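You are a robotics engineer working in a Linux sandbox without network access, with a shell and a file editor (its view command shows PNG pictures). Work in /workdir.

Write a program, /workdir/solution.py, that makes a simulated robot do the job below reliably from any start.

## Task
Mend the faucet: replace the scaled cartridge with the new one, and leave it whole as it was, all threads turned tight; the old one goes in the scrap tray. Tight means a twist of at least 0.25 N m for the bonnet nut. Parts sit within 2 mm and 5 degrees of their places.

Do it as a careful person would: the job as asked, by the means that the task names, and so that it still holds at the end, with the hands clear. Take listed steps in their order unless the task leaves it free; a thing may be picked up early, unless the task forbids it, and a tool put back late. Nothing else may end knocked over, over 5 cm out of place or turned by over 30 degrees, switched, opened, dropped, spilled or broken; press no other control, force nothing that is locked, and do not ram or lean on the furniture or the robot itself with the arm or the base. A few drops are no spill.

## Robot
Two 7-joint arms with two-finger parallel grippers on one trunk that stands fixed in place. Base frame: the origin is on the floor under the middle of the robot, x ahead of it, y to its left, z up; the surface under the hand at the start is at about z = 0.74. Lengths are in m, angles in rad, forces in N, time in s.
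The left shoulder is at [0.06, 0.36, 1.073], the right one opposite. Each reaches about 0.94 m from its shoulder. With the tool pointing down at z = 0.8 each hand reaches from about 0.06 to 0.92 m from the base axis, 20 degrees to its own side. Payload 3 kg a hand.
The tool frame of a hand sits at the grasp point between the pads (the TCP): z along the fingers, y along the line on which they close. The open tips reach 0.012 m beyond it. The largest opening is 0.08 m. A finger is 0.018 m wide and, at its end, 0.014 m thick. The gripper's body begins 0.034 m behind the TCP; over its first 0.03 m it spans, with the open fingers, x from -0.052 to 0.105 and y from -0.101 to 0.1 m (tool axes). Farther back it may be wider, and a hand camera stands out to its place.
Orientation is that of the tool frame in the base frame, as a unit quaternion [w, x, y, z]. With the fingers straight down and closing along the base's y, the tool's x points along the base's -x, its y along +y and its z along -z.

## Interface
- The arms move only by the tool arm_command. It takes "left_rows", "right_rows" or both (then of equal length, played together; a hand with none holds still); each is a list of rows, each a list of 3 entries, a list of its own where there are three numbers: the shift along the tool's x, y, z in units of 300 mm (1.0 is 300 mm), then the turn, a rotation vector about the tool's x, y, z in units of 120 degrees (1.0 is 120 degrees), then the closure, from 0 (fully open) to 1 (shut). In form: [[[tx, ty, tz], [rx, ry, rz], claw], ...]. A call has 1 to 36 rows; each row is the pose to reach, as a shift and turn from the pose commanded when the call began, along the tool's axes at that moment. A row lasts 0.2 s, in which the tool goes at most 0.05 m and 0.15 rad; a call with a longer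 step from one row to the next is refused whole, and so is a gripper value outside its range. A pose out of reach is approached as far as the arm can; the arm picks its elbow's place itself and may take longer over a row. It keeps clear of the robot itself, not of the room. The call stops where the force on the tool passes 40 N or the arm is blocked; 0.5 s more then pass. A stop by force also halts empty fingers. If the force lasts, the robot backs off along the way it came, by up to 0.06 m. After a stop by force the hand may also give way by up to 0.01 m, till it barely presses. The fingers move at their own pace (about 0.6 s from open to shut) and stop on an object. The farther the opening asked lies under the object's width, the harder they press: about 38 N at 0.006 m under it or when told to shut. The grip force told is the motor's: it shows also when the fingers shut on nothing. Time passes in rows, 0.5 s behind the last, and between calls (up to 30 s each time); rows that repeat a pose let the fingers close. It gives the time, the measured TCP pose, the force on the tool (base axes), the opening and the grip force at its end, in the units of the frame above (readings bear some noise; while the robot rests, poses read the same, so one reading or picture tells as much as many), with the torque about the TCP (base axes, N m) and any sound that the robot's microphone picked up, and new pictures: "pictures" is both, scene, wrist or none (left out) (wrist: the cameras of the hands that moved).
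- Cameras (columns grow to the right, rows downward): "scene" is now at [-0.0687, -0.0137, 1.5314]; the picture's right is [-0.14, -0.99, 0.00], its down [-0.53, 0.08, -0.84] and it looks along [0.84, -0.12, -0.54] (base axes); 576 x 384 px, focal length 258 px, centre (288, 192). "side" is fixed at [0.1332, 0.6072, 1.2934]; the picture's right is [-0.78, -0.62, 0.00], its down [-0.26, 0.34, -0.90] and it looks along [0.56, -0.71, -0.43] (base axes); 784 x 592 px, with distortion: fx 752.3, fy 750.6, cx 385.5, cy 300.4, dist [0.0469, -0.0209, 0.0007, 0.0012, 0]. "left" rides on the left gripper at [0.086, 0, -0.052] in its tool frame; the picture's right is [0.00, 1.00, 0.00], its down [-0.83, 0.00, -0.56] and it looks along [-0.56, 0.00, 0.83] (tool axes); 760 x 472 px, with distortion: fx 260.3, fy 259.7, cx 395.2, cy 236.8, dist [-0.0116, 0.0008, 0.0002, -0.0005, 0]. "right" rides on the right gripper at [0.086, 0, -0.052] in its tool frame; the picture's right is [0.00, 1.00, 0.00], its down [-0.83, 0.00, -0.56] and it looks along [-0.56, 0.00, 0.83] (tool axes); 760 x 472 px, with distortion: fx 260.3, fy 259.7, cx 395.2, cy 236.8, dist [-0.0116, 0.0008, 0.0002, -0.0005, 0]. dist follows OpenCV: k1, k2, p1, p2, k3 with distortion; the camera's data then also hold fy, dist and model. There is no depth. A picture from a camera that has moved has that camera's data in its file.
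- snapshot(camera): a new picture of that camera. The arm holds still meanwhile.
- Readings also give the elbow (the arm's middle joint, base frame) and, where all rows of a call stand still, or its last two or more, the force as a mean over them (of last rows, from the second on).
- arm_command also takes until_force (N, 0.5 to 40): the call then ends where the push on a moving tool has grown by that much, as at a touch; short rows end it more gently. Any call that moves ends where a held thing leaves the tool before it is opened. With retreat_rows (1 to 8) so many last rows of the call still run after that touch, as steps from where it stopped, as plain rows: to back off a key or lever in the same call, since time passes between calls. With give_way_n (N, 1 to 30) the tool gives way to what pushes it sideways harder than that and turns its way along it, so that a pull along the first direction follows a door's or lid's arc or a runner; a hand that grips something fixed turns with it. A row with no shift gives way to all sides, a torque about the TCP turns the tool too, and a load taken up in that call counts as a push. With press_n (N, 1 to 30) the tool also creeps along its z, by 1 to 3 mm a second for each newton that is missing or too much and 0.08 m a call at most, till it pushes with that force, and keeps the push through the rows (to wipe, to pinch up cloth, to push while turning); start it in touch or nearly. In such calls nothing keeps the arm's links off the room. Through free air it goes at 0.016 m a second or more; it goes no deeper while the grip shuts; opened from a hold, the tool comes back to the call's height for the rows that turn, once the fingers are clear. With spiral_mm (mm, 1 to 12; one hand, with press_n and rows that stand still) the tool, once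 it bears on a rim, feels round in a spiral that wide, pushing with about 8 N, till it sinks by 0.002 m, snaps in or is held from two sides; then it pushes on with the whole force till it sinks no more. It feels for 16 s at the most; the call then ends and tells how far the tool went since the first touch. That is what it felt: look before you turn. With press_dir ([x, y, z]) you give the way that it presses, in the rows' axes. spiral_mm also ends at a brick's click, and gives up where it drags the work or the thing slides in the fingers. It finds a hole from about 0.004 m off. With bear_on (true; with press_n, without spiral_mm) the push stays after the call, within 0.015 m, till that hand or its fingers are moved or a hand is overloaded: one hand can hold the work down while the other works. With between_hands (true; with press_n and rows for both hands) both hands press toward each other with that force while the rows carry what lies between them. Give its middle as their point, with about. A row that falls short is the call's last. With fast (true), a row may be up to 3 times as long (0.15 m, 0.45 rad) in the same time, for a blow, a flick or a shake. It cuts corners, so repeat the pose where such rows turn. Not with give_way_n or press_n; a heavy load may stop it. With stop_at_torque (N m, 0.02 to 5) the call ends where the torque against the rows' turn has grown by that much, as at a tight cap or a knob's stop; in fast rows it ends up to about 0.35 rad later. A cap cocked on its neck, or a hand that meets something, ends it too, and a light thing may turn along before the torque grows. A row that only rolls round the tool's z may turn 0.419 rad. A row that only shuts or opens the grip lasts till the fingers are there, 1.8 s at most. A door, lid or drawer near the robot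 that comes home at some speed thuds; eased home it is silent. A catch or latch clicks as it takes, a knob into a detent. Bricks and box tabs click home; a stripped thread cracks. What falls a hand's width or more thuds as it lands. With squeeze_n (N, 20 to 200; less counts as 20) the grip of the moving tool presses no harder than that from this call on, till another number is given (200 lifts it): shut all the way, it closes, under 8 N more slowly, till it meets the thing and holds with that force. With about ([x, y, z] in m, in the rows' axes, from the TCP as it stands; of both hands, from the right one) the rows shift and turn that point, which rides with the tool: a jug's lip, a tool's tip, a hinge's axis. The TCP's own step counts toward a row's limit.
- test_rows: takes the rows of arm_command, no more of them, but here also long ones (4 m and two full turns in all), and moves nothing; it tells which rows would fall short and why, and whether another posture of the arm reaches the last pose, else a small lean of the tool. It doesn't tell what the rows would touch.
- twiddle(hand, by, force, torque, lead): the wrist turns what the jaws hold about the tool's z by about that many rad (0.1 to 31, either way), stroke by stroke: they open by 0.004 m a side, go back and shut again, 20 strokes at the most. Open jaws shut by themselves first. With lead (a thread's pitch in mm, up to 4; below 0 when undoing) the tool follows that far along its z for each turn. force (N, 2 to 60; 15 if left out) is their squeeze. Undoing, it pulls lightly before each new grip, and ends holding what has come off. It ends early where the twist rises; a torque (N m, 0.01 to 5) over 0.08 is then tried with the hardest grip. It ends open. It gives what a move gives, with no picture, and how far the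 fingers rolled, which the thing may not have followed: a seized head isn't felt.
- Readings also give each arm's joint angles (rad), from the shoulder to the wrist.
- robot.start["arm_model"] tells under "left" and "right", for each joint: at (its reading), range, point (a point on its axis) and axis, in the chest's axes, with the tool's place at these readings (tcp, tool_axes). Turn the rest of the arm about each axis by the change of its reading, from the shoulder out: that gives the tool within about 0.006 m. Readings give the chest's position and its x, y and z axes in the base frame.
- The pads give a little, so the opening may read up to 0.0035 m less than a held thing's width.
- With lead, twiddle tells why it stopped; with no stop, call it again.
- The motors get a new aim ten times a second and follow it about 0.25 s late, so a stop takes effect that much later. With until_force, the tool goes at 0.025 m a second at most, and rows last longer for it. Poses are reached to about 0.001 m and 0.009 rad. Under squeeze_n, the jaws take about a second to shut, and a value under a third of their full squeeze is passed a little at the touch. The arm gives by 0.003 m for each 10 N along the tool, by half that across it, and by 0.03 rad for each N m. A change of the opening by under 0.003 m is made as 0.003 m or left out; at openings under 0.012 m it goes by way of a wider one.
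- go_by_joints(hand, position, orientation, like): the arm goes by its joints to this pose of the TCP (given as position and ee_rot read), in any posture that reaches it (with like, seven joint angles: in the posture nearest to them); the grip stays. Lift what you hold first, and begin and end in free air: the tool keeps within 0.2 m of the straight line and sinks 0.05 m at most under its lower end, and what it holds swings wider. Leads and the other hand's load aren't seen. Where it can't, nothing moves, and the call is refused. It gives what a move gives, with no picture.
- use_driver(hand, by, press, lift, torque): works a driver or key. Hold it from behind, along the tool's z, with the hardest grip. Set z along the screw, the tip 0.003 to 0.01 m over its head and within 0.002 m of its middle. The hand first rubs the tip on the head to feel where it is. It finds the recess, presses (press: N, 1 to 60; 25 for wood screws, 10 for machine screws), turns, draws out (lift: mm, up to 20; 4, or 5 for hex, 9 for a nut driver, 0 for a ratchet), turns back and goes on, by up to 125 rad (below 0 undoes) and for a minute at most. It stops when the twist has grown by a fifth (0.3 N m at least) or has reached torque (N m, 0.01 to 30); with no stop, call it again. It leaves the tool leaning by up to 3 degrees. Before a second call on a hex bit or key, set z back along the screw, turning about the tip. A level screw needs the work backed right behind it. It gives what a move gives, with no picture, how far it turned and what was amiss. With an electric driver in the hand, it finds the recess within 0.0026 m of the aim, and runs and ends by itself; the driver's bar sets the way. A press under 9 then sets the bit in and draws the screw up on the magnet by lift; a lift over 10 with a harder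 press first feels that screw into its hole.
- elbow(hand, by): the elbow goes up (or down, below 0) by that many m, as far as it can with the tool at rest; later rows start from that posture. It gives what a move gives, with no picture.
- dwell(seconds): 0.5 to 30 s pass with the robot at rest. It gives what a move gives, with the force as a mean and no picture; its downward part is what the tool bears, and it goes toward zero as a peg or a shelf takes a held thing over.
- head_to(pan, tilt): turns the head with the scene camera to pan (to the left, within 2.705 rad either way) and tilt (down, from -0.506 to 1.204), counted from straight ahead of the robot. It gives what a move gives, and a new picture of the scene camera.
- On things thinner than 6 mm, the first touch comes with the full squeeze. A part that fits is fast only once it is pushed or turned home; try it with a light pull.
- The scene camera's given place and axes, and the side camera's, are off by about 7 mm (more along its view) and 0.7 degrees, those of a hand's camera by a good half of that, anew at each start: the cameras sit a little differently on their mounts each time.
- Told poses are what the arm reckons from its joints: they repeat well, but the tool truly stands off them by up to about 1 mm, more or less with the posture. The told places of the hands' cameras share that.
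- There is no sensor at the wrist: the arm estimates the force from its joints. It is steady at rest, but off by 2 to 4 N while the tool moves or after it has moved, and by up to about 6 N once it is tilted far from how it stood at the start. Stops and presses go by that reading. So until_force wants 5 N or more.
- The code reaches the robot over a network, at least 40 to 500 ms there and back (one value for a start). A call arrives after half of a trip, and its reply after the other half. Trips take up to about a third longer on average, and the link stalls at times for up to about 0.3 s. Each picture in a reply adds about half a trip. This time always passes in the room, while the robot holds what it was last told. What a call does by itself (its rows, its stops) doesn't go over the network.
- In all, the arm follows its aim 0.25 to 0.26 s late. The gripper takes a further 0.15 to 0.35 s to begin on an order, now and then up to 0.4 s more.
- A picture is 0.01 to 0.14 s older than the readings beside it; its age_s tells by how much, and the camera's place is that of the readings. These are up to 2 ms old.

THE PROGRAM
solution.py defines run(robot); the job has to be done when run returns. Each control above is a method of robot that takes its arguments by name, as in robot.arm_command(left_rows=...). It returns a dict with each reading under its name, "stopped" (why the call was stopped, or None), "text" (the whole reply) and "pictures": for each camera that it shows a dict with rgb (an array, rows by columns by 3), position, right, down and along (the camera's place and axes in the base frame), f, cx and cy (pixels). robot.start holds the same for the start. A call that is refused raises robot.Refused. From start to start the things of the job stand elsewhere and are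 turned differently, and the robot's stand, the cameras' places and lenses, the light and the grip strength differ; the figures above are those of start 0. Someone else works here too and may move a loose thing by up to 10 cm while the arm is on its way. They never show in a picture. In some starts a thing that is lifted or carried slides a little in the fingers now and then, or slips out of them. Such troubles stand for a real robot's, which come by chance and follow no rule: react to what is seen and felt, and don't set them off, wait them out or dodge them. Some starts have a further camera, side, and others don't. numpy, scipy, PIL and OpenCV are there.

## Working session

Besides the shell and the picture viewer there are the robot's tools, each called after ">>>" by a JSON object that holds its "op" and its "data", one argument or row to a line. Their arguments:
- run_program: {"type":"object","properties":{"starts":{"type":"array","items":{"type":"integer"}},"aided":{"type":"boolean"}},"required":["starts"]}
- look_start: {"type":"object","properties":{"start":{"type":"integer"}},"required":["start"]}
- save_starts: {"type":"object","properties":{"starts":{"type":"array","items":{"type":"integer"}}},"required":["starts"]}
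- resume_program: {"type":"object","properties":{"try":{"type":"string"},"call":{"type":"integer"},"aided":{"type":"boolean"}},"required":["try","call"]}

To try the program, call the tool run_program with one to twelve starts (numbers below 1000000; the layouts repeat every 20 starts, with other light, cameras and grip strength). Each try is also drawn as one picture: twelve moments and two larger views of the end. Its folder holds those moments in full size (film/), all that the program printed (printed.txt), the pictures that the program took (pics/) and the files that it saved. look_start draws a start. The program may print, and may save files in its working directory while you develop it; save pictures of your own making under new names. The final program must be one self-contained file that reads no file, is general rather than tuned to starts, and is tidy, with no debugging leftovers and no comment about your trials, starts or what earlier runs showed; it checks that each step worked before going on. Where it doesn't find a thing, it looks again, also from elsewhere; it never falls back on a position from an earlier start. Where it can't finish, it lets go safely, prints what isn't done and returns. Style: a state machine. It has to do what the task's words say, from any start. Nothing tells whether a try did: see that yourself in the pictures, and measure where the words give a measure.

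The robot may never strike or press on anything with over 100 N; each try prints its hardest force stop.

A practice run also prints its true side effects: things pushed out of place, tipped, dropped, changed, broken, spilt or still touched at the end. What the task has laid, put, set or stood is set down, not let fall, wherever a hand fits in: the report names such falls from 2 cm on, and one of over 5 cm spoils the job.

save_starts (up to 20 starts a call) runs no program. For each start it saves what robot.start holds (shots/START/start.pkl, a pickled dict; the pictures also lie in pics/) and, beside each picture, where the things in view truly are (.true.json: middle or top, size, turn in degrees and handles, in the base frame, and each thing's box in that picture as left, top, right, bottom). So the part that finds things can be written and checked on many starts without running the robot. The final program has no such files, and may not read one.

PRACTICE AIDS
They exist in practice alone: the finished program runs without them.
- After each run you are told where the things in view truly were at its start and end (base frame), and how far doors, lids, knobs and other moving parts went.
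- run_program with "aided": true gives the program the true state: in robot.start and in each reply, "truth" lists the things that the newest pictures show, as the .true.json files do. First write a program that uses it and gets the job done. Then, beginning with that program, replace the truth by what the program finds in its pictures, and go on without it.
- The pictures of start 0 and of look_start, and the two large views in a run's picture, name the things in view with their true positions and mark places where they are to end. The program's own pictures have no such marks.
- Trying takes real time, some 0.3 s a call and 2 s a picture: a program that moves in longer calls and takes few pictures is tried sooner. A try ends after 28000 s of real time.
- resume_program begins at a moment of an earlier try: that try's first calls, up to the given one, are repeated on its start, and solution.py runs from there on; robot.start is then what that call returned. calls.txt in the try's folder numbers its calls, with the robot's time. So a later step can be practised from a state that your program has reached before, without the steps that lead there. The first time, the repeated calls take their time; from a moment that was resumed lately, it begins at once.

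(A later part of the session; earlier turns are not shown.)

```bash
cd /workdir; cat /tmp/q7a.txt /tmp/q7b.txt | head -150; pgrep -af q7; wc -l src/*.py
```

```text
040_start80 cartridge [7, 8] 2 old 0.68 2 0 new 0.67 2 0
040_start80 handle [13, 14] 2 old 0.54 3 0 new 0.59 3 0
  310 src/a_shapes.py
   57 src/b_models.py
  235 src/c_vision.py
  468 src/d_scene.py
  182 src/e_arm.py
  493 src/f_skills.py
  139 src/g_states.py
 1884 total
```

```bash
cd /workdir; cat src/d_scene.py
```

```text
# ---------------------------------------------------------------------------------------------
# What is known of the bench
# ---------------------------------------------------------------------------------------------

TABLE_GUESS = 0.74
BENCH = ((0.25, 1.0), (-0.62, 0.62))      # the ranges of x and y in which things are looked for
SURE, LIKELY, HUNCH = 0.45, 0.38, 0.25    # how well an outline has to match
SOCKET = upright(0.085 * UP, math.pi / 2)
STEM_TOP = 0.150
BLOCK_TOP, BOARD_TOP, TRAY_FLOOR = 0.0215, 0.012, 0.004
SHOVE = 0.06
LEAST_PITCH, MOST_PITCH = -0.9, 0.6       # beyond these the hand would touch the table


def on_bench(point):
    return all(low < value < high for value, (low, high) in zip(point, BENCH))


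def lean_of(grasp):
    """The angle, about the closing line, between the axis of a held part and the hand's."""
    return math.atan2(grasp.R[0, 2], -grasp.R[2, 2])


def is_endwise(grasp):
    """Whether a part is held by its two ends."""
    return abs(grasp.R[1, 2]) > 0.7


def tips_at(point, yaw, pitch):
    """The hand over a point, so that the lowest corners of its fingertips are level with it."""
    return hand_pose(point, yaw, pitch).raised(0.012 * math.cos(pitch) + 0.009 * abs(math.sin(pitch)))


Grip = collections.namedtuple("Grip", "tool width cost")


class Part:
    """A part of the faucet.

    seat is its pose in the faucet's frame, and entry how far above that it first meets the faucet.
    top and waist are the (height, width) in mm at which it is gripped when it stands and when it
    does not.  sides is from how many sides it can be gripped standing, and leans are the turns
    about y and x with which it may come to rest.
    """
    sides, leans = 24, [(tilt, 0) for tilt in np.linspace(0, math.pi, 7)]

    def __init__(self, name, model, seat, entry, top, waist):
        self.name, self.model, self.seat, self.entry = name, model, seat, entry
        self.top, self.waist = np.multiply(top, MM), np.multiply(waist, MM)
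        self.seated, self.pose, self.failed_grips = True, None, []

    @property
    def stands(self):
        return self.pose.tilt < 0.3

    def sits_on(self, seat):
        return math.dist(self.pose.p, seat.p) < 0.003 and self.pose.tilt < 0.06

    def middle(self, pose):
        return pose.to_world(self.model.middle)

    def lowest(self, pose):
        return pose.to_world(self.model.skin)[:, 2].min()

    def footing(self, pose):
        """The point under the part's middle at the height of its lowest point."""
        return np.array([*self.middle(pose)[:2], self.lowest(pose)])

    def settled(self, pose):
        """The pose into which the part tips when it is let go: standing, lying or upturned."""
        tipped = pose.turned(wrap(pose.tilt, math.pi / 2) * unit(np.cross(pose.R[:, 2], UP)), self.middle(pose))
        return tipped.raised(self.lowest(pose) - self.lowest(tipped))

    def rests(self, spot):
        """For each way in which the part may stand or lie, its poses on a spot."""
        for a, b in self.leans:
            pose = Pose(R=turn(a * Y) @ turn(b * X))
            pose = pose.shifted(-self.footing(pose))
            yield [upright(spot, yaw) @ pose for yaw in round_about(1 if self.sides > 4 and a % math.pi == 0 else 24)]

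    def holds(self):
        """Where the part can be gripped as it now is: (height on its axis, width, hand yaws, cost)."""
        if self.stands:
            return [(*self.top, self.pose.yaw + round_about(self.sides), 0)]
        yaws = bearing(self.pose.R[:, 2]) + round_about(self.sides if self.pose.tilt > 2.8 else 2)
        return [(self.waist[0] if self.pose.tilt < 2.2 else 0.012, self.waist[1], yaws, 0)]

    def grips(self, table):
        """The grips that hold the part where it is, with the closing line level."""
        for height, width, yaws, cost in self.holds():
            point = self.pose.to_world(height * UP)
            point[2] = max(point[2], table + (0.013 if self.stands else 0.018))
            for yaw, pitch in itertools.product(yaws, np.arange(LEAST_PITCH, MOST_PITCH + 0.01, 0.15)):
                yield Grip(tips_at(point - 0.012 * UP, yaw, pitch), width, cost)

    def squared(self, grasp):
        """A pose in the tool frame, put right as shut fingers do it: centred and square to the closing line."""
        axis = grasp.R[:, 2]
        axes = turn(np.cross(axis, unit(axis * (Y if is_endwise(grasp) else X + UP)))) @ grasp.R
        if self.sides == 4 and np.linalg.norm(grasp.p) > 0.048:
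            axes = axes @ turn(wrap(bearing(axes[1]), math.pi / 2) * UP)
        return Pose(self.middle(grasp) * (X + UP) - axes @ self.model.middle, axes)

    def placings(self, grasp, spot, tilt, slack):
        """Tool poses at which the held part rests on a spot with its axis at that tilt, give or take the slack."""
        wanted = wrap(tilt - (math.pi / 2 if is_endwise(grasp) else lean_of(grasp)))
        pitch = np.clip(wanted, LEAST_PITCH, MOST_PITCH)
        tools = [hand_pose(spot, yaw, pitch) for yaw in round_about(12)] if abs(wanted - pitch) < slack else []
        return [tool.shifted(spot - self.footing(tool @ grasp)) for tool in tools]


class Cartridge(Part):
    sides, leans = 4, [(tilt, 0) for tilt in (0, 0.6, 1.15, math.pi / 2, 2.0)]

    def holds(self):
        """One that lies can also be gripped nearer to its foot, by its ends, or by its collar or stem."""
        if self.stands:
            return super().holds()
        (height, width), length = self.waist, self.model.high[2]
        yaws = bearing(self.pose.R[:, 2]) + round_about(2)
        ends = [(length / 2, length, yaws + math.pi / 2, 1)] if abs(self.pose.R[2, 2]) < 0.2 else []
        narrow = [(0.049, 0.025, yaws, 0.8), (0.0575, self.top[1], yaws, 1), (*self.top, yaws, 1.2)]
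        return [(share * height, width, yaws, (1 - share) / 2) for share in (1, 0.65, 0.25)] + ends + narrow


class Handle(Part):
    sides, leans = 2, [(0, 0), (-0.2, 0), (-0.06, math.pi), (-0.4, math.pi), (0.2, math.pi / 2), (0.2, -math.pi / 2)]

    def sits_on(self, seat):
        return super().sits_on(seat) and abs(wrap(self.pose.yaw - seat.yaw)) < math.radians(5)

    def holds(self):
        """One that has fallen over is gripped by its rim, in line with the lever, to be turned about that."""
        if self.pose.tilt < 0.6:
            skews = (0,) if self.seated else (0, -0.4, 0.4, -0.75, 0.75)
            return [(*self.top, self.pose.yaw + skew + round_about(2), 2 * abs(skew)) for skew in skews]
        across = self.pose.yaw + math.pi / 2 if self.pose.tilt > 2.6 else bearing(self.pose.R[:, 2])
        return [(*self.waist, across + round_about(2), 0)]

    def placings(self, grasp, spot, tilt, slack):
        """Gripped by its rim it is stood on its edge, or just over that, and tips onto its base by itself."""
        if tilt or abs(grasp.R[1, 0]) < 0.85:
            return super().placings(grasp, spot, tilt, slack)
        tools = super().placings(grasp, spot, math.copysign(0.3, lean_of(grasp)), slack)
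        return [tool.raised(max(0, spot[2] + 0.015 - tool.p[2])) for tool in tools]


class Scene:
    """Where the faucet, its parts and the things around it are."""

    def __init__(self):
        self.old = Cartridge("scaled cartridge", OLD, SOCKET, 0.022, (61.5, 9), (27, 35))
        self.new = Cartridge("new cartridge", NEW, SOCKET, 0.022, (61.5, 9), (27, 35))
        self.nut = Part("bonnet nut", NUT, upright(0.096 * UP), 0.012, (24.5, 48), (19, 48))
        self.dome = Part("trim dome", DOME, upright(0.092 * UP), 0.030, (28.5, 55), (24, 55))
        self.handle = Handle("handle", HANDLE, upright(0.135 * UP), 0.015, (14.5, 42), (1, 42))
        self.parts = [self.old, self.new, self.nut, self.dome, self.handle]
        self.new.seated = False
        self.faucet = self.tray = self.board = self.leaflet = None
        self.is_part_missing = False

    @property
    def table(self):
        return TABLE_GUESS if self.faucet is None else self.faucet.p[2]

    def seat(self, part):
        return self.faucet @ part.seat

    def assembly(self):
        """The faucet with the parts that now sit on it."""
        model = BODY
        for part in self.parts:
            if part.seated:
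                model = model.plus(part.model, part.seat)
        return model

    def things(self, *but):
        """All that is known to stand on the table, as (model, pose)."""
        known = [(BODY, self.faucet), (SPOUT_END, self.faucet), (TRAY, self.tray), (BOARD, self.board),
                 (LEAFLET, self.leaflet)] + [(part.model, part.pose) for part in self.parts if part not in but]
        return [(model, pose) for model, pose in known if pose is not None]

    @contextlib.contextmanager
    def supposing(self, part, elsewhere):
        """The scene as it will be once a part is elsewhere, or picked up if that is None."""
        pose, part.pose = part.pose, elsewhere
        try:
            yield
        finally:
            part.pose = pose

    def occupied(self, points, margin, *but):
        return np.any([model.holds(pose.to_local(points), margin) for model, pose in self.things(*but)], axis=0)

    def is_free(self, points, margin, floor=0.0):
        """Whether points are clear of all things.  A part that is missing may be on top of the faucet."""
        if self.is_part_missing and PERCH.holds(self.faucet.to_local(points), margin).any():
            return False
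        return points[:, 2].min() > self.table + floor - 2 * MM and not self.occupied(points, margin).any()

    def on_faucet(self, part, pose=None):
        return np.linalg.norm(self.faucet.to_local(part.middle(pose or part.pose))[:2]) < 0.03

    def is_apart(self, part, pose):
        return not self.occupied(pose.to_world(part.model.skin), 0.015, part).any()

    def is_possible(self, part, pose):
        """Whether a part at a pose would be on the faucet, or else mostly outside the table and all things."""
        skin = pose.to_world(part.model.skin)
        buried = self.occupied(skin, -2 * MM, part) | (skin[:, 2] < self.table - 0.006)
        return self.on_faucet(part, pose) or buried.mean() < 0.35

    def in_tray(self, part):
        x, y, z = self.tray.to_local(part.middle(part.pose))
        return abs(x) < 0.05 and abs(y) < 0.07 and z < 0.045

    def room(self, points, height, *but):
        """How far each point is, over the ground, from the nearest thing that is at least that high."""
        walls = np.vstack([pose.to_world(model.skin) for model, pose in self.things(*but)])
        return cKDTree(walls[walls[:, 2] > self.table + height, :2]).query(points[..., :2])[0]

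    def free_spots(self, view):
        """Places of bare table, the handiest and roomiest first."""
        handiest = self.faucet.p - 0.15 * X
        spots = handiest + lattice((140, 400, 0), (20, 20, 1))
        spots = spots[(spots[:, 0] > 0.42) & (self.room(spots, 0.003) > 0.055)]
        costs = np.linalg.norm(spots - handiest, axis=1) + 6 * np.maximum(0.085 - self.room(spots, 0.018), 0)
        chosen, patch = [], lattice((45, 45, 0), (9, 9, 1))
        for spot in spots[costs.argsort()]:
            apart = all(np.linalg.norm(spot - other) > 0.06 for other in chosen)
            if apart and (view.share_of("table", spot + patch) or 0) > 0.7:
                chosen.append(spot)
        return chosen[:8]

    def shoves(self, part):
        """Lines along which fingertips can push a part toward more room, as (start, way), the best first."""
        skin, middle = part.pose.to_world(part.model.skin), part.middle(part.pose)
        angles = round_about(16)
        ends = middle + SHOVE * np.array([heading(angle) for angle in angles])
        for angle in angles[np.argsort(0.02 * np.cos(angles) - self.room(ends, 0.02, part))]:
            if any(self.occupied(skin + share * SHOVE * heading(angle), -MM, part).mean() > 0.02 for share in (0.3, 1)):
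                continue
            for lane, height in itertools.product((0, 0.015, -0.015, 0.03, -0.03, 0.06, -0.06), (0.006, 0.024)):
                line = upright([*middle[:2], self.table + height], angle) @ Pose(lane * Y)
                x, y, z = line.to_local(skin).T
                ahead = x[(np.abs(y) < 0.008) & (z > 0.004)]
                if len(ahead):
                    yield line.to_world((ahead.min() - 0.018) * X), heading(angle)

    def set_faucet(self, pose):
        """A slight lean of the fitted model is the camera's; what counts is the axis at the top."""
        top = 0.125 * UP
        self.faucet = upright(pose.to_world(top) - top, pose.yaw)
        for part in self.parts:
            if part.seated:
                part.pose = self.seat(part)

    def track_faucet(self, view):
        """Bring the faucet's pose up to date from a view; False if it isn't seen near its last place."""
        model = self.assembly()
        view = view.among((p.model, p.pose) for p in self.parts if not p.seated and p.pose is not None)
        is_close = np.linalg.norm(view.camera.pose.p - self.faucet.p) < 0.33
        freedom = dict(shift=(3, 3, 2 if is_close else 0.05), twist=(0.3, 0.3, 3))
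        near = fit(model, self.faucet, [view], **freedom)
        guesses = [self.faucet.rolled(angle) for angle in np.arange(-4, 5) * 0.05]
        wide = seek(model, guesses, view, lattice((24, 24, 0), (1.5, 1.5, 1)), keep=2, **freedom)
        match, pose = max((view.match(model, near), near), wide, key=lambda entry: entry[0])
        if match >= SURE:
            self.set_faucet(pose)
        return match >= SURE

    def find_faucet(self, view):
        """Look for the faucet wherever something shines."""
        model, spots = self.assembly(), []
        for middle, _ in view.blobs("shine", self.table + 0.09, 1e-5, 4e-3):
            if on_bench(middle) and all(np.linalg.norm(middle - spot) > 0.04 for spot in spots):
                spots.append(middle)
        column = Model(*BODY.solids[1:3], *[Placed(p.model.solids[0], p.seat) for p in self.parts if p.seated])
        shifts = lattice((60, 60, 0), (2, 2, 1))
        rough = []
        for spot in spots:
            guess = upright([spot[0], spot[1], self.table])
            scores = view.sweep(column, guess, shifts)
            rough.append((scores.max(), guess.p + shifts[scores.argmax()]))
        found = [seek(model, [upright(p, yaw) for yaw in round_about(48)], view, lattice((6, 6, 0), (2, 2, 1)),
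                      keep=2, shift=(4, 4, 2), twist=(0.3, 0.3, 5))
                 for _, p in sorted(rough, key=lambda entry: -entry[0])[:4]]
        match, pose = max(found, key=lambda entry: entry[0], default=(0, None))
        if match >= SURE:
            self.set_faucet(pose)
        return match >= SURE

    def find_flat(self, view, model, colour, z):
        """The pose of the tray or the board, from its patch of colour."""
        size = model.high[:2] - model.low[:2]
        for _, rim in view.blobs(colour, self.table + z, 0.6 * size.prod(), 1.7 * size.prod(), gap=7):
            centre, sides, angle = cv2.minAreaRect(np.float32(rim[:, :2]))
            if on_bench(centre) and (np.abs(np.sort(sides) - size) < 0.045).all():
                yaw = math.radians(angle + (90 if sides[0] > sides[1] else 0))
                guesses = [upright([*centre, self.table], yaw + a) for a in (-0.08, 0, 0.08)]
                match, pose = seek(model, guesses, view.among([(BODY, self.faucet)]), lattice((24, 24, 0), (2, 2, 1)),
                                   keep=2, shift=(6, 6, 0.3), twist=(0.1, 0.1, 4))
                return pose if match > 0.3 else guesses[1]
        return None

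    def find_leaflet(self, view):
        """The leaflet leans back from the line where its white meets the table."""
        bright = cv2.morphologyEx(view.mask("white") & view.mask("shine"), cv2.MORPH_OPEN, np.ones((3, 3), np.uint8))
        x, y = np.meshgrid(np.arange(0.55, 1.15, 0.004), np.arange(-0.75, 0.55, 0.01))
        floor = np.stack([x, y, 0 * x + self.table], -1)
        pixels = view.camera.project(floor)
        seen = view.among(self.things()[:2]).shows(floor.reshape(-1, 3)).reshape(x.shape)
        white, green = (sample(np.float32(mask), pixels) * seen for mask in (bright, view.mask("table") & ~bright))
        edge = (green[:, :-6] + green[:, 1:-5] > 1.5) & (white[:, 4:-2] < 0.5) & (white[:, 5:-1] + white[:, 6:] > 1.2)
        foot, best = floor[:, 4:-2][edge], ([], 0.0)
        for yaw in np.arange(-0.7, 0.7, 0.02):
            depth = foot @ heading(yaw)
            for line in np.abs(depth - depth[:, None]) < 0.004:
                if line.sum() > len(best[0]):
                    best = np.flatnonzero(line), yaw
        if len(best[0]) < 15:
            return None
        guess = upright(np.median(foot[best[0]], axis=0), best[1])
        return seek(LEAFLET, [guess], view, lattice((6, 150, 0), (3, 2, 1)) @ guess.R.T,
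                    shift=(5, 10, 0.3), twist=(0.1, 0.1, 2))[1]

    def survey(self, view):
        """Note the things that only stand by, as far as the view shows them."""
        self.tray = self.find_flat(view, TRAY, "red", 0.025) or self.tray
        self.board = self.find_flat(view, BOARD, "wood", BOARD_TOP) or self.board
        self.leaflet = self.find_leaflet(view) or self.leaflet

    def shows_tray(self, view):
        """Whether the tray is still in its place: red within its rim and not around it."""
        view = view.among(self.things()[:2] + [(p.model, p.pose) for p in self.parts if p.pose is not None])
        grid = lattice((90, 110, 0), (5, 5, 1))
        beyond = (np.abs(grid[:, :2]) - TRAY.high[:2]).max(1)
        within = view.share_of("red", self.tray.to_world(grid[beyond < -0.01] + 0.02 * UP))
        around = view.among([(TRAY, self.tray)]).share_of("red", self.tray.to_world(grid[beyond > 0.012]))
        return (within or 0) > 0.7 and (around or 0) < 0.15

    def rating(self, part, view, pose):
        """How well a part at a pose explains the view, by outline and colour."""
        return view.match(part.model, pose) * min(1.0, 0.3 + view.colour_match(part.model, pose))

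    def best_roll(self, part, views, pose, count):
        """Turn a cartridge about its axis till its rib and square stem fit the views."""
        barrel, keys = Model(*part.model.solids[:2]), Model(*part.model.solids[2:])

        def evidence(rolled):
            total = 0.0
            for view in views:
                behind = view.among([(barrel, rolled)])
                total += (behind.support(keys, rolled) - 0.3).sum()
                total -= 20 * (behind.share_of("blue", rolled.to_world(keys.skins[1] * [1, 0.6, 1])) or 0.0)
            return total
        return max((pose.rolled(angle) for angle in round_about(count)), key=evidence)

    def clearance(self, part, pose):
        """How high a part is over what lies under its lowest points: block, board, tray or table."""
        skin = pose.to_world(part.model.skin)
        lowest = skin[:, 2].min()
        sole = skin[skin[:, 2] < lowest + 2 * MM] * (X + Y)
        levels = (level for level in self.table + np.array([BLOCK_TOP, BOARD_TOP, TRAY_FLOOR])
                  if self.occupied(sole + (level - MM) * UP, 0, *self.parts).mean() > 0.4)
        return lowest - next(levels, self.table)

    def grounded(self, part, pose, views):
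        """Pictures tell depth poorly, so a part that seems to be sunk into the ground is set on it."""
        depth = -self.clearance(part, pose)
        if depth < 0.003:
            return pose
        return seek(part.model, [pose.raised(depth)], views[-1], lattice((12, 12, 0), (1, 1, 1)),
                    shift=(2, 2, 0.3), twist=(1, 1, 2))[1]

    def refine(self, part, pose, views):
        """Fit a loose part near a pose to the views, of which the last is the closest: (rating, pose)."""
        views = [view.among(self.things(part)) for view in views]
        freedom = dict(shift=(4, 4, 4), twist=(4, 4, 8))
        pose = seek(part.model, [pose], views[-1], lattice((15, 15, 9), (1, 1, 3)), **freedom)[1]
        if isinstance(part, Handle):
            rolled = [pose.rolled(angle) for angle in round_about(48)]
            rolled = [other for other in rolled if part.lowest(other) > min(part.lowest(pose), self.table) - 0.006]
            other = seek(part.model, rolled, views[-1], lattice((2, 2, 0), (1, 1, 1)), keep=4, **freedom)[1]
            pose = max(pose, other, key=lambda one: sum((view.support(part.model, one) - 0.3).sum() for view in views))
        pose = fit(part.model, pose, views, reach=4, **freedom)
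        if isinstance(part, Cartridge):
            pose = fit(part.model, self.best_roll(part, views, pose, 36), views, reach=3, **freedom)
        pose = self.grounded(part, pose, views)
        rating = self.rating(part, views[-1], pose)
        return rating, upright(part.middle(pose) - part.model.middle, pose.yaw) if pose.tilt < 0.06 else pose

    def track(self, part, views):
        """Bring a part's pose up to date; False if the last view doesn't show it about there."""
        if part.seated:
            return self.track_faucet(views[-1])
        rating, pose = self.refine(part, part.pose, views)
        if rating >= LIKELY:
            part.pose = pose
        return rating >= LIKELY

    def track_held(self, part, view, tool, grasp):
        """How a part now sits in the fingers; as before, unless the view shows otherwise."""
        guess, axes = tool @ grasp, tool.R
        freedom = dict(shift=(2, 0.5, 3), twist=(0.5, 4, 5), axes=axes)
        near = fit(part.model, guess, [view], **freedom)
        guesses = [guess.turned(angle * axes[:, 1], tool.p) for angle in np.arange(-5, 6) * 0.12]
        wide = seek(part.model, guesses, view, lattice((12, 0, 18), (1, 1, 1)) @ axes.T, **freedom)
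        doubt = 0.02 + 0.15 * np.linalg.norm(wide[1].R[:, 2] - guess.R[:, 2])
        match, pose = wide if wide[0] > view.match(part.model, near) + doubt else (view.match(part.model, near), near)
        if isinstance(part, Cartridge) and not self.occupied(pose.to_world(part.model.skin), 0.004).any():
            pose = self.best_roll(part, [view], pose, 4)
        return part.squared(tool.inverse() @ pose) if match >= LIKELY else grasp

    def perched(self, part, view):
        """Poses that a part may have on top of the faucet: on its axis, or caught there askew."""
        seat, rise = self.seat(part), (STEM_TOP - part.seat.p[2]) / 2
        rolls = round_about(24 if part is self.handle else 1)
        on_axis, astray = lattice((4, 4, rise / MM + 2), (2, 2, 2)), lattice((24, 24, rise / MM), (2, 2, 7))
        kinds = [(0, 1, on_axis), (0, 1, astray), (0.3, 6, astray)]
        if part is not self.handle:
            kinds += [(tilt, 12, astray) for tilt in (0.6, 0.9, 1.25, 1.6)]
        poses = [seek(part.model, [seat.rolled(roll).turned(tilt * heading(angle), part.middle(seat)).raised(rise)
                                   for angle in round_about(sides) for roll in rolls],
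                      view, shifts, shift=(4, 4, 4), twist=(7, 7, 10))[1] for tilt, sides, shifts in kinds]
        return [pose for pose in poses if part.middle(pose)[2] > part.middle(seat)[2] - 0.006]

    def strewn(self, part, view, spot, rise):
        """Poses that a part may have near a spot, on the table or up to rise mm above it."""
        poses = [seek(part.model, rests, view, lattice((30, 30, rise / 2), (2, 2, 9)), keep=2,
                      shift=(6, 6, 1 + rise / 3), twist=(5, 5, 10))[1]
                 for rests in part.rests([spot[0], spot[1], self.table + rise / 2 * MM])]
        return [pose for pose in poses
                if view.shows(pose.to_world(part.model.skin)).mean() > 0.4 and self.is_possible(part, pose)]

    def likeliest(self, part, view, poses, count):
        rated = sorted(((self.rating(part, view, pose), pose) for pose in poses), key=lambda entry: -entry[0])
        return [pose for rating, pose in rated[:count] if rating > HUNCH]

    def is_on_table(self, view, point):
        """Whether what shows around a point, apart from the known things, is the table's top."""
        ring = np.array([[*(point + 0.065 * heading(angle))[:2], self.table] for angle in round_about(48)])
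        share = view.share_of("table", ring)
        return share is None or share > 0.3

    def candidates(self, part, view):
        """Where a view from high up may show a lost part, the likeliest places first."""
        view = view.among(self.things(part))
        x, y = np.meshgrid(np.arange(*BENCH[0], 0.003), np.arange(*BENCH[1], 0.003))
        spots = view.clutter(np.stack([x, y, 0 * x + self.table + 0.02], -1))
        places = [self.perched(part, view)] + [self.strewn(part, view, spot, 6) for spot in spots
                                               if self.is_on_table(view, spot)]
        found = [pose for poses in places for pose in self.likeliest(part, view, poses, 1)]
        return sorted(found, key=lambda pose: np.linalg.norm(pose.p - self.faucet.p) - self.rating(part, view, pose))

    def identify(self, part, guess, views):
        """The pose of a part that close views show near a guess; None if they don't."""
        guesses, middle = [guess], part.middle(guess)
        for view in (view.among(self.things(part)) for view in views):
            is_high = middle[2] > self.table + 0.07
            poses = self.perched(part, view) if is_high else self.strewn(part, view, middle, 18)
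            guesses += self.likeliest(part, view, poses, 3)
        fitted = [self.refine(part, pose, views)[1] for pose in guesses]
        ratings = [min(self.rating(part, view.among(self.things(part)), pose) for view in views)
                   * self.is_possible(part, pose) for pose in fitted]
        return fitted[np.argmax(ratings)] if max(ratings) >= LIKELY else None
```

```bash
cd /workdir; cat src/f_skills.py
```

```text
# ---------------------------------------------------------------------------------------------
# Looking, fetching, placing and fastening
# ---------------------------------------------------------------------------------------------

PITCH, THREAD_TURNS = 0.0015, 4
STANDING, LYING, UPTURNED = (0,), (math.pi / 2, -math.pi / 2), (math.pi,)
SLACK = 0.36          # rad by which a part may be off upright or level when it is let go
TIGHT = 0.4           # N m, with a margin over the twist that is asked for

# tools(part, grasp, slack) gives the tool poses that put a held part there; suits(part, pose) sifts them.
Place = collections.namedtuple("Place", "tools suits", defaults=[lambda part, pose: True])


def swing(start, end):
    return abs(wrap(hand_yaw(end) - hand_yaw(start)))


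class Mechanic:
    """The skills that the job is made of.  Each raises Trouble if it does not work out."""

    def __init__(self, robot):
        self.robot, self.right, self.left = robot, Hand(robot, "right"), Hand(robot, "left")
        self.scene, self.overview = Scene(), None

    # Getting about

    def route(self, hand, goal):
        """Go up, across at the lowest height that is free, and down.  A load is not kept high for long."""
        skin = hand.skin(hand.width)
        if hand.held:
            skin = np.vstack([skin, hand.grasp.to_world(hand.held.model.skin)])

        def is_clear(pose):
            return self.scene.is_free(pose.to_world(skin), 0.012, floor=0.05 if far else 0.0)

        def is_open(start, end):
            return all(map(is_clear, hand.path(start, end, 0.015, 0.1)))

        far = np.linalg.norm((goal.p - hand.aim.p)[:2]) > 0.03
        for cruise in self.scene.table + np.arange(0.14 if far and not hand.held else 0.04, 0.42, 0.02):
            start, end = (pose.raised(max(0, cruise - pose.p[2])) for pose in (hand.aim, goal))
            if is_open(start, end):
                hand.move(start)
                if hand.held and far:
                    across = [start, *hand.path(start, end, 0.015, 0.1)]
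                    end = [end, *itertools.takewhile(is_clear, hand.path(end, goal, 0.01, 0.1))][-1]
                    hand.move(next((pose for pose in across if is_open(pose, end)), across[-1]), CARRY_STEP)
                hand.move(end, CARRY_STEP if hand.held else FREE_STEP)
                if end.p[2] > goal.p[2]:
                    hand.creep(goal)
                return
        raise Trouble(f"the {hand.name} hand has no free way")

    def travel(self, hand, goal, opening=OPENING):
        """Bring a hand to a pose, with the other one out of the way.  An empty one gets that opening."""
        other = self.left if hand is self.right else self.right
        if not other.aim.is_near(other.rest, 0.02, 0.2):
            self.route(other, other.rest)
        if not hand.held:
            hand.grip(opening)
            hand.unwind()
        self.route(hand, goal)

    def skirt_spout(self, hand):
        """Take a load round the front of the spout, under which it would be out of reach."""
        way = (self.scene.faucet.to_world(0.2 * X) - 0.15 * X - hand.aim.p) * (X + Y)
        if self.scene.on_faucet(hand.held, hand.aim @ hand.grasp) and hand.reaches(hand.aim.shifted(way)):
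            self.route(hand, hand.aim.shifted(way))

    def is_workable(self, hand, tool, width, margin):
        """Whether a hand at that opening can come down to a pose without touching anything."""
        poses = [tool.raised(height) for height in (0, 0.03, 0.06)]
        return (all(hand.reaches(pose) for pose in poses)
                and all(self.scene.is_free(pose.to_world(hand.skin(width)), margin) for pose in poses))

    # Looking

    def calibrate(self, hand):
        """Find the camera's true mount from the open fingertips, twice alike."""
        hand.grip(OPENING)
        found = []
        for yaw in (0, -0.3, 0.3, -0.6, 0.6, 0):
            hand.move(hand_pose([0.46, 0.42 * hand.side, 1.08], yaw))
            match, mount = calibrate(hand.picture(), mean_pose(hand.told_mounts))
            alike = [other for other in found if other.is_near(mount, MM, 0.01)]
            if match > SURE and alike:
                hand.mount = mean_pose(alike + [mount])
                return
            found.append(mount)
        raise Trouble(f"the {hand.name} camera does not show its fingers")

    def lookouts(self, hands):
        """Views of the table from one high place after another."""
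        for x, y, pitch in ((0.5, 0.15, 0), (0.68, 0.25, -0.4), (0.48, 0.36, -0.5), (0.62, 0.0, -0.3)):
            for hand in hands:
                self.travel(hand, hand_pose([x, y * hand.side, 1.07], 0, pitch))
                yield self.look(hand)

    def look(self, hand):
        """A view from where the hand is.  A part that it carries may have slid, so it is measured anew."""
        view = hand.view()
        if not hand.held:
            return view
        hand.grasp = self.scene.track_held(hand.held, view, hand.pose, hand.grasp)
        return view.among([(hand.held.model, hand.pose @ hand.grasp)])

    def find_faucet(self, hand):
        for view in self.lookouts([hand]):
            if (self.scene.faucet and self.scene.track_faucet(view)) or self.scene.find_faucet(view):
                self.scene.survey(view)
                return view
        raise Trouble("the faucet is not to be seen")

    def find_tray(self):
        for view in self.lookouts([self.left]):
            self.scene.survey(view)
            if self.scene.tray and self.scene.shows_tray(view):
                return
        raise Trouble("the scrap tray is not to be seen")

    def close_views(self, part):
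        """Up to two views of a part from nearby and from different sides."""
        point = part.middle(part.pose) + 0.005 * UP
        blockers = [] if self.scene.on_faucet(part) else self.scene.things(part)
        for hand in (self.right, self.left):
            facing, poses = bearing(point - hand.shoulder), []
            for aside, back, pitch in itertools.product((-0.6, 0.6, 0, -1.4, 1.4, 2.2), (0.01, 0.07), (0, 0.4)):
                yaw = facing - hand.side * aside
                pose = hand_pose(point - back * heading(yaw) + 0.11 * UP, yaw, pitch)
                eye = (pose @ hand.mount).p
                hidden = any(model.hides(at.to_local(point[None]), at.to_local(eye))[0] for model, at in blockers)
                apart = all(abs(wrap(yaw - hand_yaw(other))) > 0.5 for other in poses)
                if len(poses) < 2 and apart and not hidden and self.is_workable(hand, pose, OPENING, 0.015):
                    poses.append(pose)
            if poses:
                return [self.travel(hand, pose) or self.look(hand) for pose in poses]
        return []

    def locate(self, part):
        """Search for a loose part whose place isn't known, first where it hasn't been looked for closely."""
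        def visits(guess):
            return sum(math.dist(part.middle(guess), part.middle(other)) < 0.04 for other in examined)

        if part.pose is not None:
            return
        examined, self.scene.is_part_missing = [], True
        for view in self.lookouts([self.right, self.left]):
            if self.scene.track_faucet(view) or self.scene.find_faucet(view):
                self.scene.survey(view)
            for guess in sorted(self.scene.candidates(part, view), key=visits)[:2]:
                examined.append(guess)
                with self.scene.supposing(part, guess):
                    views = self.close_views(part)
                part.pose = self.scene.identify(part, guess, views) if views else None
                if part.pose is not None:
                    self.scene.is_part_missing = False
                    return
        raise Trouble(f"the {part.name} is not to be found")

    # Where a part can go

    def onto_faucet(self):
        def tools(part, grasp, slack):
            seats = [self.scene.seat(part).rolled(angle) for angle in round_about(24 if part is self.scene.nut else 1)]
            return [tool for tool in (seat @ grasp.inverse() for seat in seats) if hand_tilt(tool) < 0.1 + slack]
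        return Place(tools)

    def onto(self, spots, tilts):
        return Place(lambda part, grasp, slack: [tool for tilt in tilts for spot in spots
                                                 for tool in part.placings(grasp, spot, tilt, slack)])

    def onto_table(self, tilts=STANDING):
        return Place(self.onto(self.scene.free_spots(self.overview), tilts).tools, self.scene.is_apart)

    def into_tray(self):
        spots = [self.scene.tray.to_world(np.array([0, y, TRAY_FLOOR])) for y in (0, -0.025, 0.025)]
        return self.onto(spots, STANDING + LYING)

    def on_the_way(self, tilts, onward):
        """Resting on the table in such a way that the part can then go on to a place."""
        known = {}

        def suits(part, pose):
            way = pose.R[:, 2 if tilts is LYING else 0]
            key = (*np.round(part.footing(pose)[:2] / 0.02), round(bearing(way) / 0.26))
            if key not in known:
                with self.scene.supposing(part, pose):
                    known[key] = self.scene.is_apart(part, pose) and self.plan(self.right, part, onward, fussy=True)
            return known[key]
        return Place(self.onto_table(tilts).tools, suits)

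    def destination(self, hand, part, grasp, place, width, start):
        """The easiest tool pose, coming from start, at which a held part is at its place; or None.

        Until the part is in the hand, some slack is kept back for how it may then turn out to sit.
        """
        def cost(tool):
            return hand.effort(tool) + 0.5 * swing(start, tool) + 10 * np.linalg.norm(tool.p - tools[0].p)

        tools = place.tools(part, grasp, SLACK if hand.held else 0.6 * SLACK)
        for tool in sorted(filter(hand.reaches, tools), key=cost):
            if all(self.is_workable(hand, pose, width, 0.002) for pose in (tool, tool.backed(0.025))):
                if place.suits(part, part.settled(tool @ grasp)):
                    return tool
        return None

    def plan(self, hand, part, place, fussy=False):
        """The easiest grip from which a part can go to a place, and the opening for it; or None.

        A fussy plan takes only the plainest grips, with room to spare.
        """
        pose, on_faucet = part.pose, self.scene.on_faucet(part)
        skin = pose.to_world(part.model.skin)

        def cost(grip):
            failures = sum(grip.tool.is_near(tool, 0.007, 0.5) for tool in part.failed_grips)
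            return grip.cost + failures + hand.effort(grip.tool) + 0.3 * swing(hand.aim, grip.tool)

        def options(margin, spare):
            for grip in grips:
                tool, opening = grip.tool, min(OPENING, grip.width + spare)
                widths = opening, min(opening, grip.width + 0.008)
                fits = not any(gripper(round(width / MM)).holds(tool.to_local(skin)).any() for width in widths)
                if fits and self.is_workable(hand, tool, opening, 0.002 if on_faucet else margin):
                    end = self.destination(hand, part, part.squared(tool.inverse() @ pose), place, opening, tool)
                    if end:
                        yield cost(grip) + 0.5 * hand.effort(end), grip, opening

        threaded = on_faucet and part is self.scene.nut and part.stands
        grips = sorted((grip for grip in part.grips(self.scene.table) if not (fussy and grip.cost)
                        and not (threaded and hand_tilt(grip.tool) > 0.1) and hand.reaches(grip.tool)), key=cost)
        for margin, spare in ((0.008, 0.024), (0.002, 0.024), (0.001, 0.012))[:1 if fussy else 3]:
            with self.scene.supposing(part, None):
                best = min(itertools.islice(options(margin, spare), 6), key=lambda option: option[0], default=None)
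            if best:
                return best[1:]
        return None

    # Fetching

    def close_on(self, hand, part, grip, views=()):
        """With the open fingers about a part: look, centre them and shut them."""
        point = UP * part.pose.to_local(grip.tool.p)
        before = part.pose.to_world(point)
        if self.scene.track(part, [*views, self.look(hand)]):
            hand.creep(grip.tool.shifted(part.pose.to_world(point) - before))
        hand.grip(0)
        if not -0.005 < hand.width - grip.width < (0.008 if isinstance(part, Cartridge) else 0.003):
            raise Trouble(f"the fingers missed the {part.name}")

    def take(self, hand, part, place):
        """Pick a part up, or off the faucet, so that it can go to a place; False if no grip allows that."""
        views = []
        for _ in range(6):
            self.locate(part)
            planned = self.plan(hand, part, place)
            if planned is None:
                return False
            grip, opening = planned
            if views and hand.aim.is_near(grip.tool.raised(0.05), 0.008, 0.15):
                break
            self.travel(hand, grip.tool.raised(0.05))
            views = views[-1:] + [self.look(hand)]
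            if not self.scene.track(part, views):
                views = []
                if part.seated:
                    self.find_faucet(hand)
                else:
                    part.pose = None
        else:
            raise Trouble(f"the {part.name} does not stay in its place")
        hand.grip(opening)
        hand.creep(grip.tool.raised(0.035))
        hand.creep(grip.tool)
        part.failed_grips.append(grip.tool)
        self.close_on(hand, part, grip, views)
        self.lift(hand, part)
        part.failed_grips.clear()
        return True

    def lift(self, hand, part):
        """Draw the gripped part up till it is clear; if it sticks, it is let back down."""
        on_faucet, part.seated = self.scene.on_faucet(part), False
        hand.grasp = part.squared(hand.pose.inverse() @ part.pose)
        if on_faucet and part is self.scene.nut:
            self.unscrew(hand, part)
        start = hand.aim
        clear = self.scene.table + STEM_TOP + 0.015 - part.lowest(start @ hand.grasp) if on_faucet else 0.025
        stuck = on_faucet and hand.play(hand.path(start, start.raised(0.012), 0.001, 0.1))
        if stuck or hand.play(hand.path(hand.aim, start.raised(max(clear, 0.025)), 0.005, 0.1), until_force=12):
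            hand.touch(start)
            raise Trouble(f"the {part.name} does not come free")
        hand.held, part.pose = part, None
        self.look(hand)

    def fetch(self, hand, part, place):
        """Take a part; one that lies badly for that is first set somewhere handier, upright if possible."""
        for _ in range(8):
            if self.take(hand, part, place):
                return
            standing = self.onto_table()
            lying = self.on_the_way(LYING, standing)
            stages = standing, lying, self.on_the_way(UPTURNED, lying)
            if not (any(self.shift(part, stage) for stage in stages) or self.shove(part)):
                break
        raise Trouble(f"there is no way to take the {part.name}")

    def shift(self, part, place):
        """Move a part to a place with either hand; False if neither can."""
        for hand in (self.right, self.left):
            if self.take(hand, part, place):
                self.set_down(hand, place)
                return True
        return False

    def shove(self, part):
        """Push a part that is hemmed in along the table with the shut fingers; False if there is no room."""
        for (tip, way), hand in itertools.product(self.scene.shoves(part), (self.right, self.left)):
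            starts = [tips_at(tip, yaw, pitch) for yaw in round_about(8) for pitch in (0, 0.3, 0.6, -0.45, -0.9)]
            for start in sorted(starts, key=hand.effort):
                stroke = [start.shifted(share * (SHOVE + 0.009) * way) for share in (1, 0.6, 0.3)]
                if self.is_workable(hand, start, 0, MM):
                    with self.scene.supposing(part, None):
                        is_clear = all(self.is_workable(hand, pose, 0, MM) for pose in stroke)
                    if is_clear:
                        self.travel(hand, start.raised(0.06), opening=0)
                        part.pose = None
                        for pose in (start, stroke[0], stroke[1], stroke[1].raised(0.06)):
                            hand.creep(pose)
                        return True
        return False

    # Placing

    def spare_width(self, hand):
        return min(OPENING, hand.width + 0.024)

    def hover(self, hand, place, height):
        """Hold the carried part that far over its place; gives the view from there."""
        tool = self.destination(hand, hand.held, hand.grasp, place, self.spare_width(hand), hand.aim)
        if tool is None:
            raise Trouble(f"the {hand.held.name} can't be brought to its place")
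        self.travel(hand, tool.raised(height))
        return self.look(hand)

    def nearest(self, hand, place):
        """Of the tool poses that put the carried part at a place, the one that the hand is over."""
        def distance(tool):
            return np.linalg.norm(tool.p - hand.aim.p) + 0.1 * np.linalg.norm(tool.R - hand.aim.R)
        tool = min(place.tools(hand.held, hand.grasp, 1.2 * SLACK), key=distance, default=None)
        if tool is None:
            raise Trouble(f"the {hand.held.name} has turned in the fingers")
        return tool

    def rest(self, hand):
        """Note that the carried part now rests where it is."""
        part, hand.held = hand.held, None
        part.pose = part.settled(hand.pose @ hand.grasp)
        return part

    def release(self, hand):
        """Open the fingers, draw them back and go up."""
        hand.grip(self.spare_width(hand))
        hand.move(hand.aim.backed(0.025), 0.01)
        hand.move(hand.aim.raised(0.025), 0.015)
        hand.grip(OPENING)

    def let_go(self, hand):
        """Lower whatever is carried till it rests on something, and free the hand."""
        if hand.held:
            hand.touch(hand.aim.raised(self.scene.table - hand.aim.p[2]))
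            hand.held = None
        if hand.closure > 0:
            self.release(hand)

    def set_down(self, hand, place):
        self.hover(hand, place, 0.025)
        self.lower(hand, place)

    def lower(self, hand, place):
        """Lower the carried part till it rests on what is under it, let go, and see that it stays."""
        tool = self.nearest(hand, place)
        hand.creep(tool.raised(0.02))
        hand.touch(tool.raised(-0.012))
        self.look(hand)
        if abs(hand.pose.p[2] - self.nearest(hand, place).p[2]) > 0.015:
            hand.move(hand.aim.raised(0.04))
            raise Trouble(f"something is in the way of the {hand.held.name}")
        part = self.rest(hand)
        self.release(hand)
        if not self.scene.track(part, [self.look(hand)]):
            part.pose = None
            self.locate(part)

    def gap(self, hand):
        """How far above its seat the carried part is seen to be."""
        self.scene.track_faucet(self.look(hand))
        return (hand.pose @ hand.grasp).p[2] - self.scene.seat(hand.held).p[2]

    def offer(self, hand, part, rest):
        """Bring the carried part onto the faucet till it is at most that far above its seat."""
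        top = part.entry if isinstance(part, Cartridge) else STEM_TOP - part.seat.p[2]
        if not self.scene.track_faucet(self.hover(hand, self.onto_faucet(), top + 0.02)):
            self.find_faucet(hand)
            if not self.scene.track_faucet(self.hover(hand, self.onto_faucet(), top + 0.02)):
                raise Trouble("the faucet is not where it was")
        hand.move(self.nearest(hand, self.onto_faucet()).raised(top + 0.012))
        hand.heard = ""
        if not hand.touch(self.nearest(hand, self.onto_faucet()).raised(part.entry + 0.007)):
            self.gap(hand)
            hand.move(self.nearest(hand, self.onto_faucet()).raised(part.entry + 0.005))
            hand.touch(self.nearest(hand, self.onto_faucet()).raised(-0.008))
        for _ in range(2):
            gap = self.gap(hand)
            if gap > rest:
                hand.press(10, spiral_mm=3)
                gap = self.gap(hand)
            if gap > rest and part.sides <= 4:
                hand.press(8, 0.14 * np.sin(round_about(32)))
                gap = self.gap(hand)
            if gap < rest:
                return
        hand.move(hand.aim.raised(top + 0.02 - gap), 0.005)
        raise Trouble(f"the {part.name} does not go onto the faucet")

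    # Fastening

    def regrip(self, hand, nut, winding):
        """Let go of the nut, turn the wrist back and take hold again."""
        hand.grip(nut.top[1] + 0.018)
        hand.roll(winding - hand.winding(hand.aim))
        tool = hand_pose(nut.pose.to_world(nut.top[0] * UP), hand_yaw(hand.aim))
        hand.move(tool)
        self.close_on(hand, nut, Grip(tool, nut.top[1], 0))

    def unscrew(self, hand, nut):
        """Turn the gripped nut to the left under a light pull, till it rises off its thread."""
        for stroke in range(2 * THREAD_TURNS + 2):
            if stroke:
                self.regrip(hand, nut, WRIST_SWING)
            hand.grasp, level = nut.squared(hand.pose.inverse() @ nut.pose), hand.pose.p[2]
            angle = (hand.winding(hand.aim) + WRIST_SWING) / 3
            for _ in range(3):
                if hand.roll(-angle, 0.145, press_n=5, press_dir=[0, 0, -1]):
                    raise Trouble("the hand is stopped while it undoes the bonnet nut")
                if hand.pose.p[2] - level > 0.008:
                    return
        raise Trouble("the bonnet nut does not come off")

    def tighten(self, hand, nut):
        """Turn the nut to the right till it resists, and is then felt to bear the twist."""
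        turned = 0.0
        for _ in range(3 * THREAD_TURNS):
            self.regrip(hand, nut, -WRIST_SWING)
            start = hand.winding(hand.pose)
            stopped = hand.roll(2 * WRIST_SWING - 0.4, 0.145, press_n=4, stop_at_torque=TIGHT)
            turned += hand.winding(hand.pose) - start
            if (stopped or turned > 2 * math.pi * THREAD_TURNS) and self.wrench(hand, nut) >= TIGHT:
                return
        raise Trouble("the bonnet nut does not get tight")

    def wrench(self, hand, nut):
        """Turn on in small steps, as hard as the fingers can, and let go; gives the twist that the nut bore."""
        twists = []
        for _ in range(7):
            hand.play([hand.aim.rolled(0.055)] * 3)
            twists.append(hand.twist)
        hand.grip(nut.top[1] + 0.018)
        return max(twists) - hand.twist

    def press_home(self, hand, part):
        """Push a part that rests on its seat till it snaps in.  Let go under load, it could spring off again."""
        for force in (20, 30, 30):
            if "snap" not in hand.heard:
                hand.press(force)
        for force in (15, 5):
            hand.press(force)
        if "snap" not in hand.heard:
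            raise Trouble(f"the {part.name} does not snap home")

    def confirm_seated(self, hand, part):
        """Let go of a fitted part, and see and hear that it stays in its place."""
        self.release(hand)
        view, former_seat = self.look(hand), self.scene.seat(part)
        self.scene.track_faucet(view)
        if not self.scene.track(part, [view]):
            part.pose = None
        has_popped = hand.heard.rfind("pop") > hand.heard.rfind("snap")
        if has_popped or part.pose is None or not any(map(part.sits_on, (former_seat, self.scene.seat(part)))):
            raise Trouble(f"the {part.name} does not sit in its place")
        part.seated, part.pose = True, self.scene.seat(part)
```

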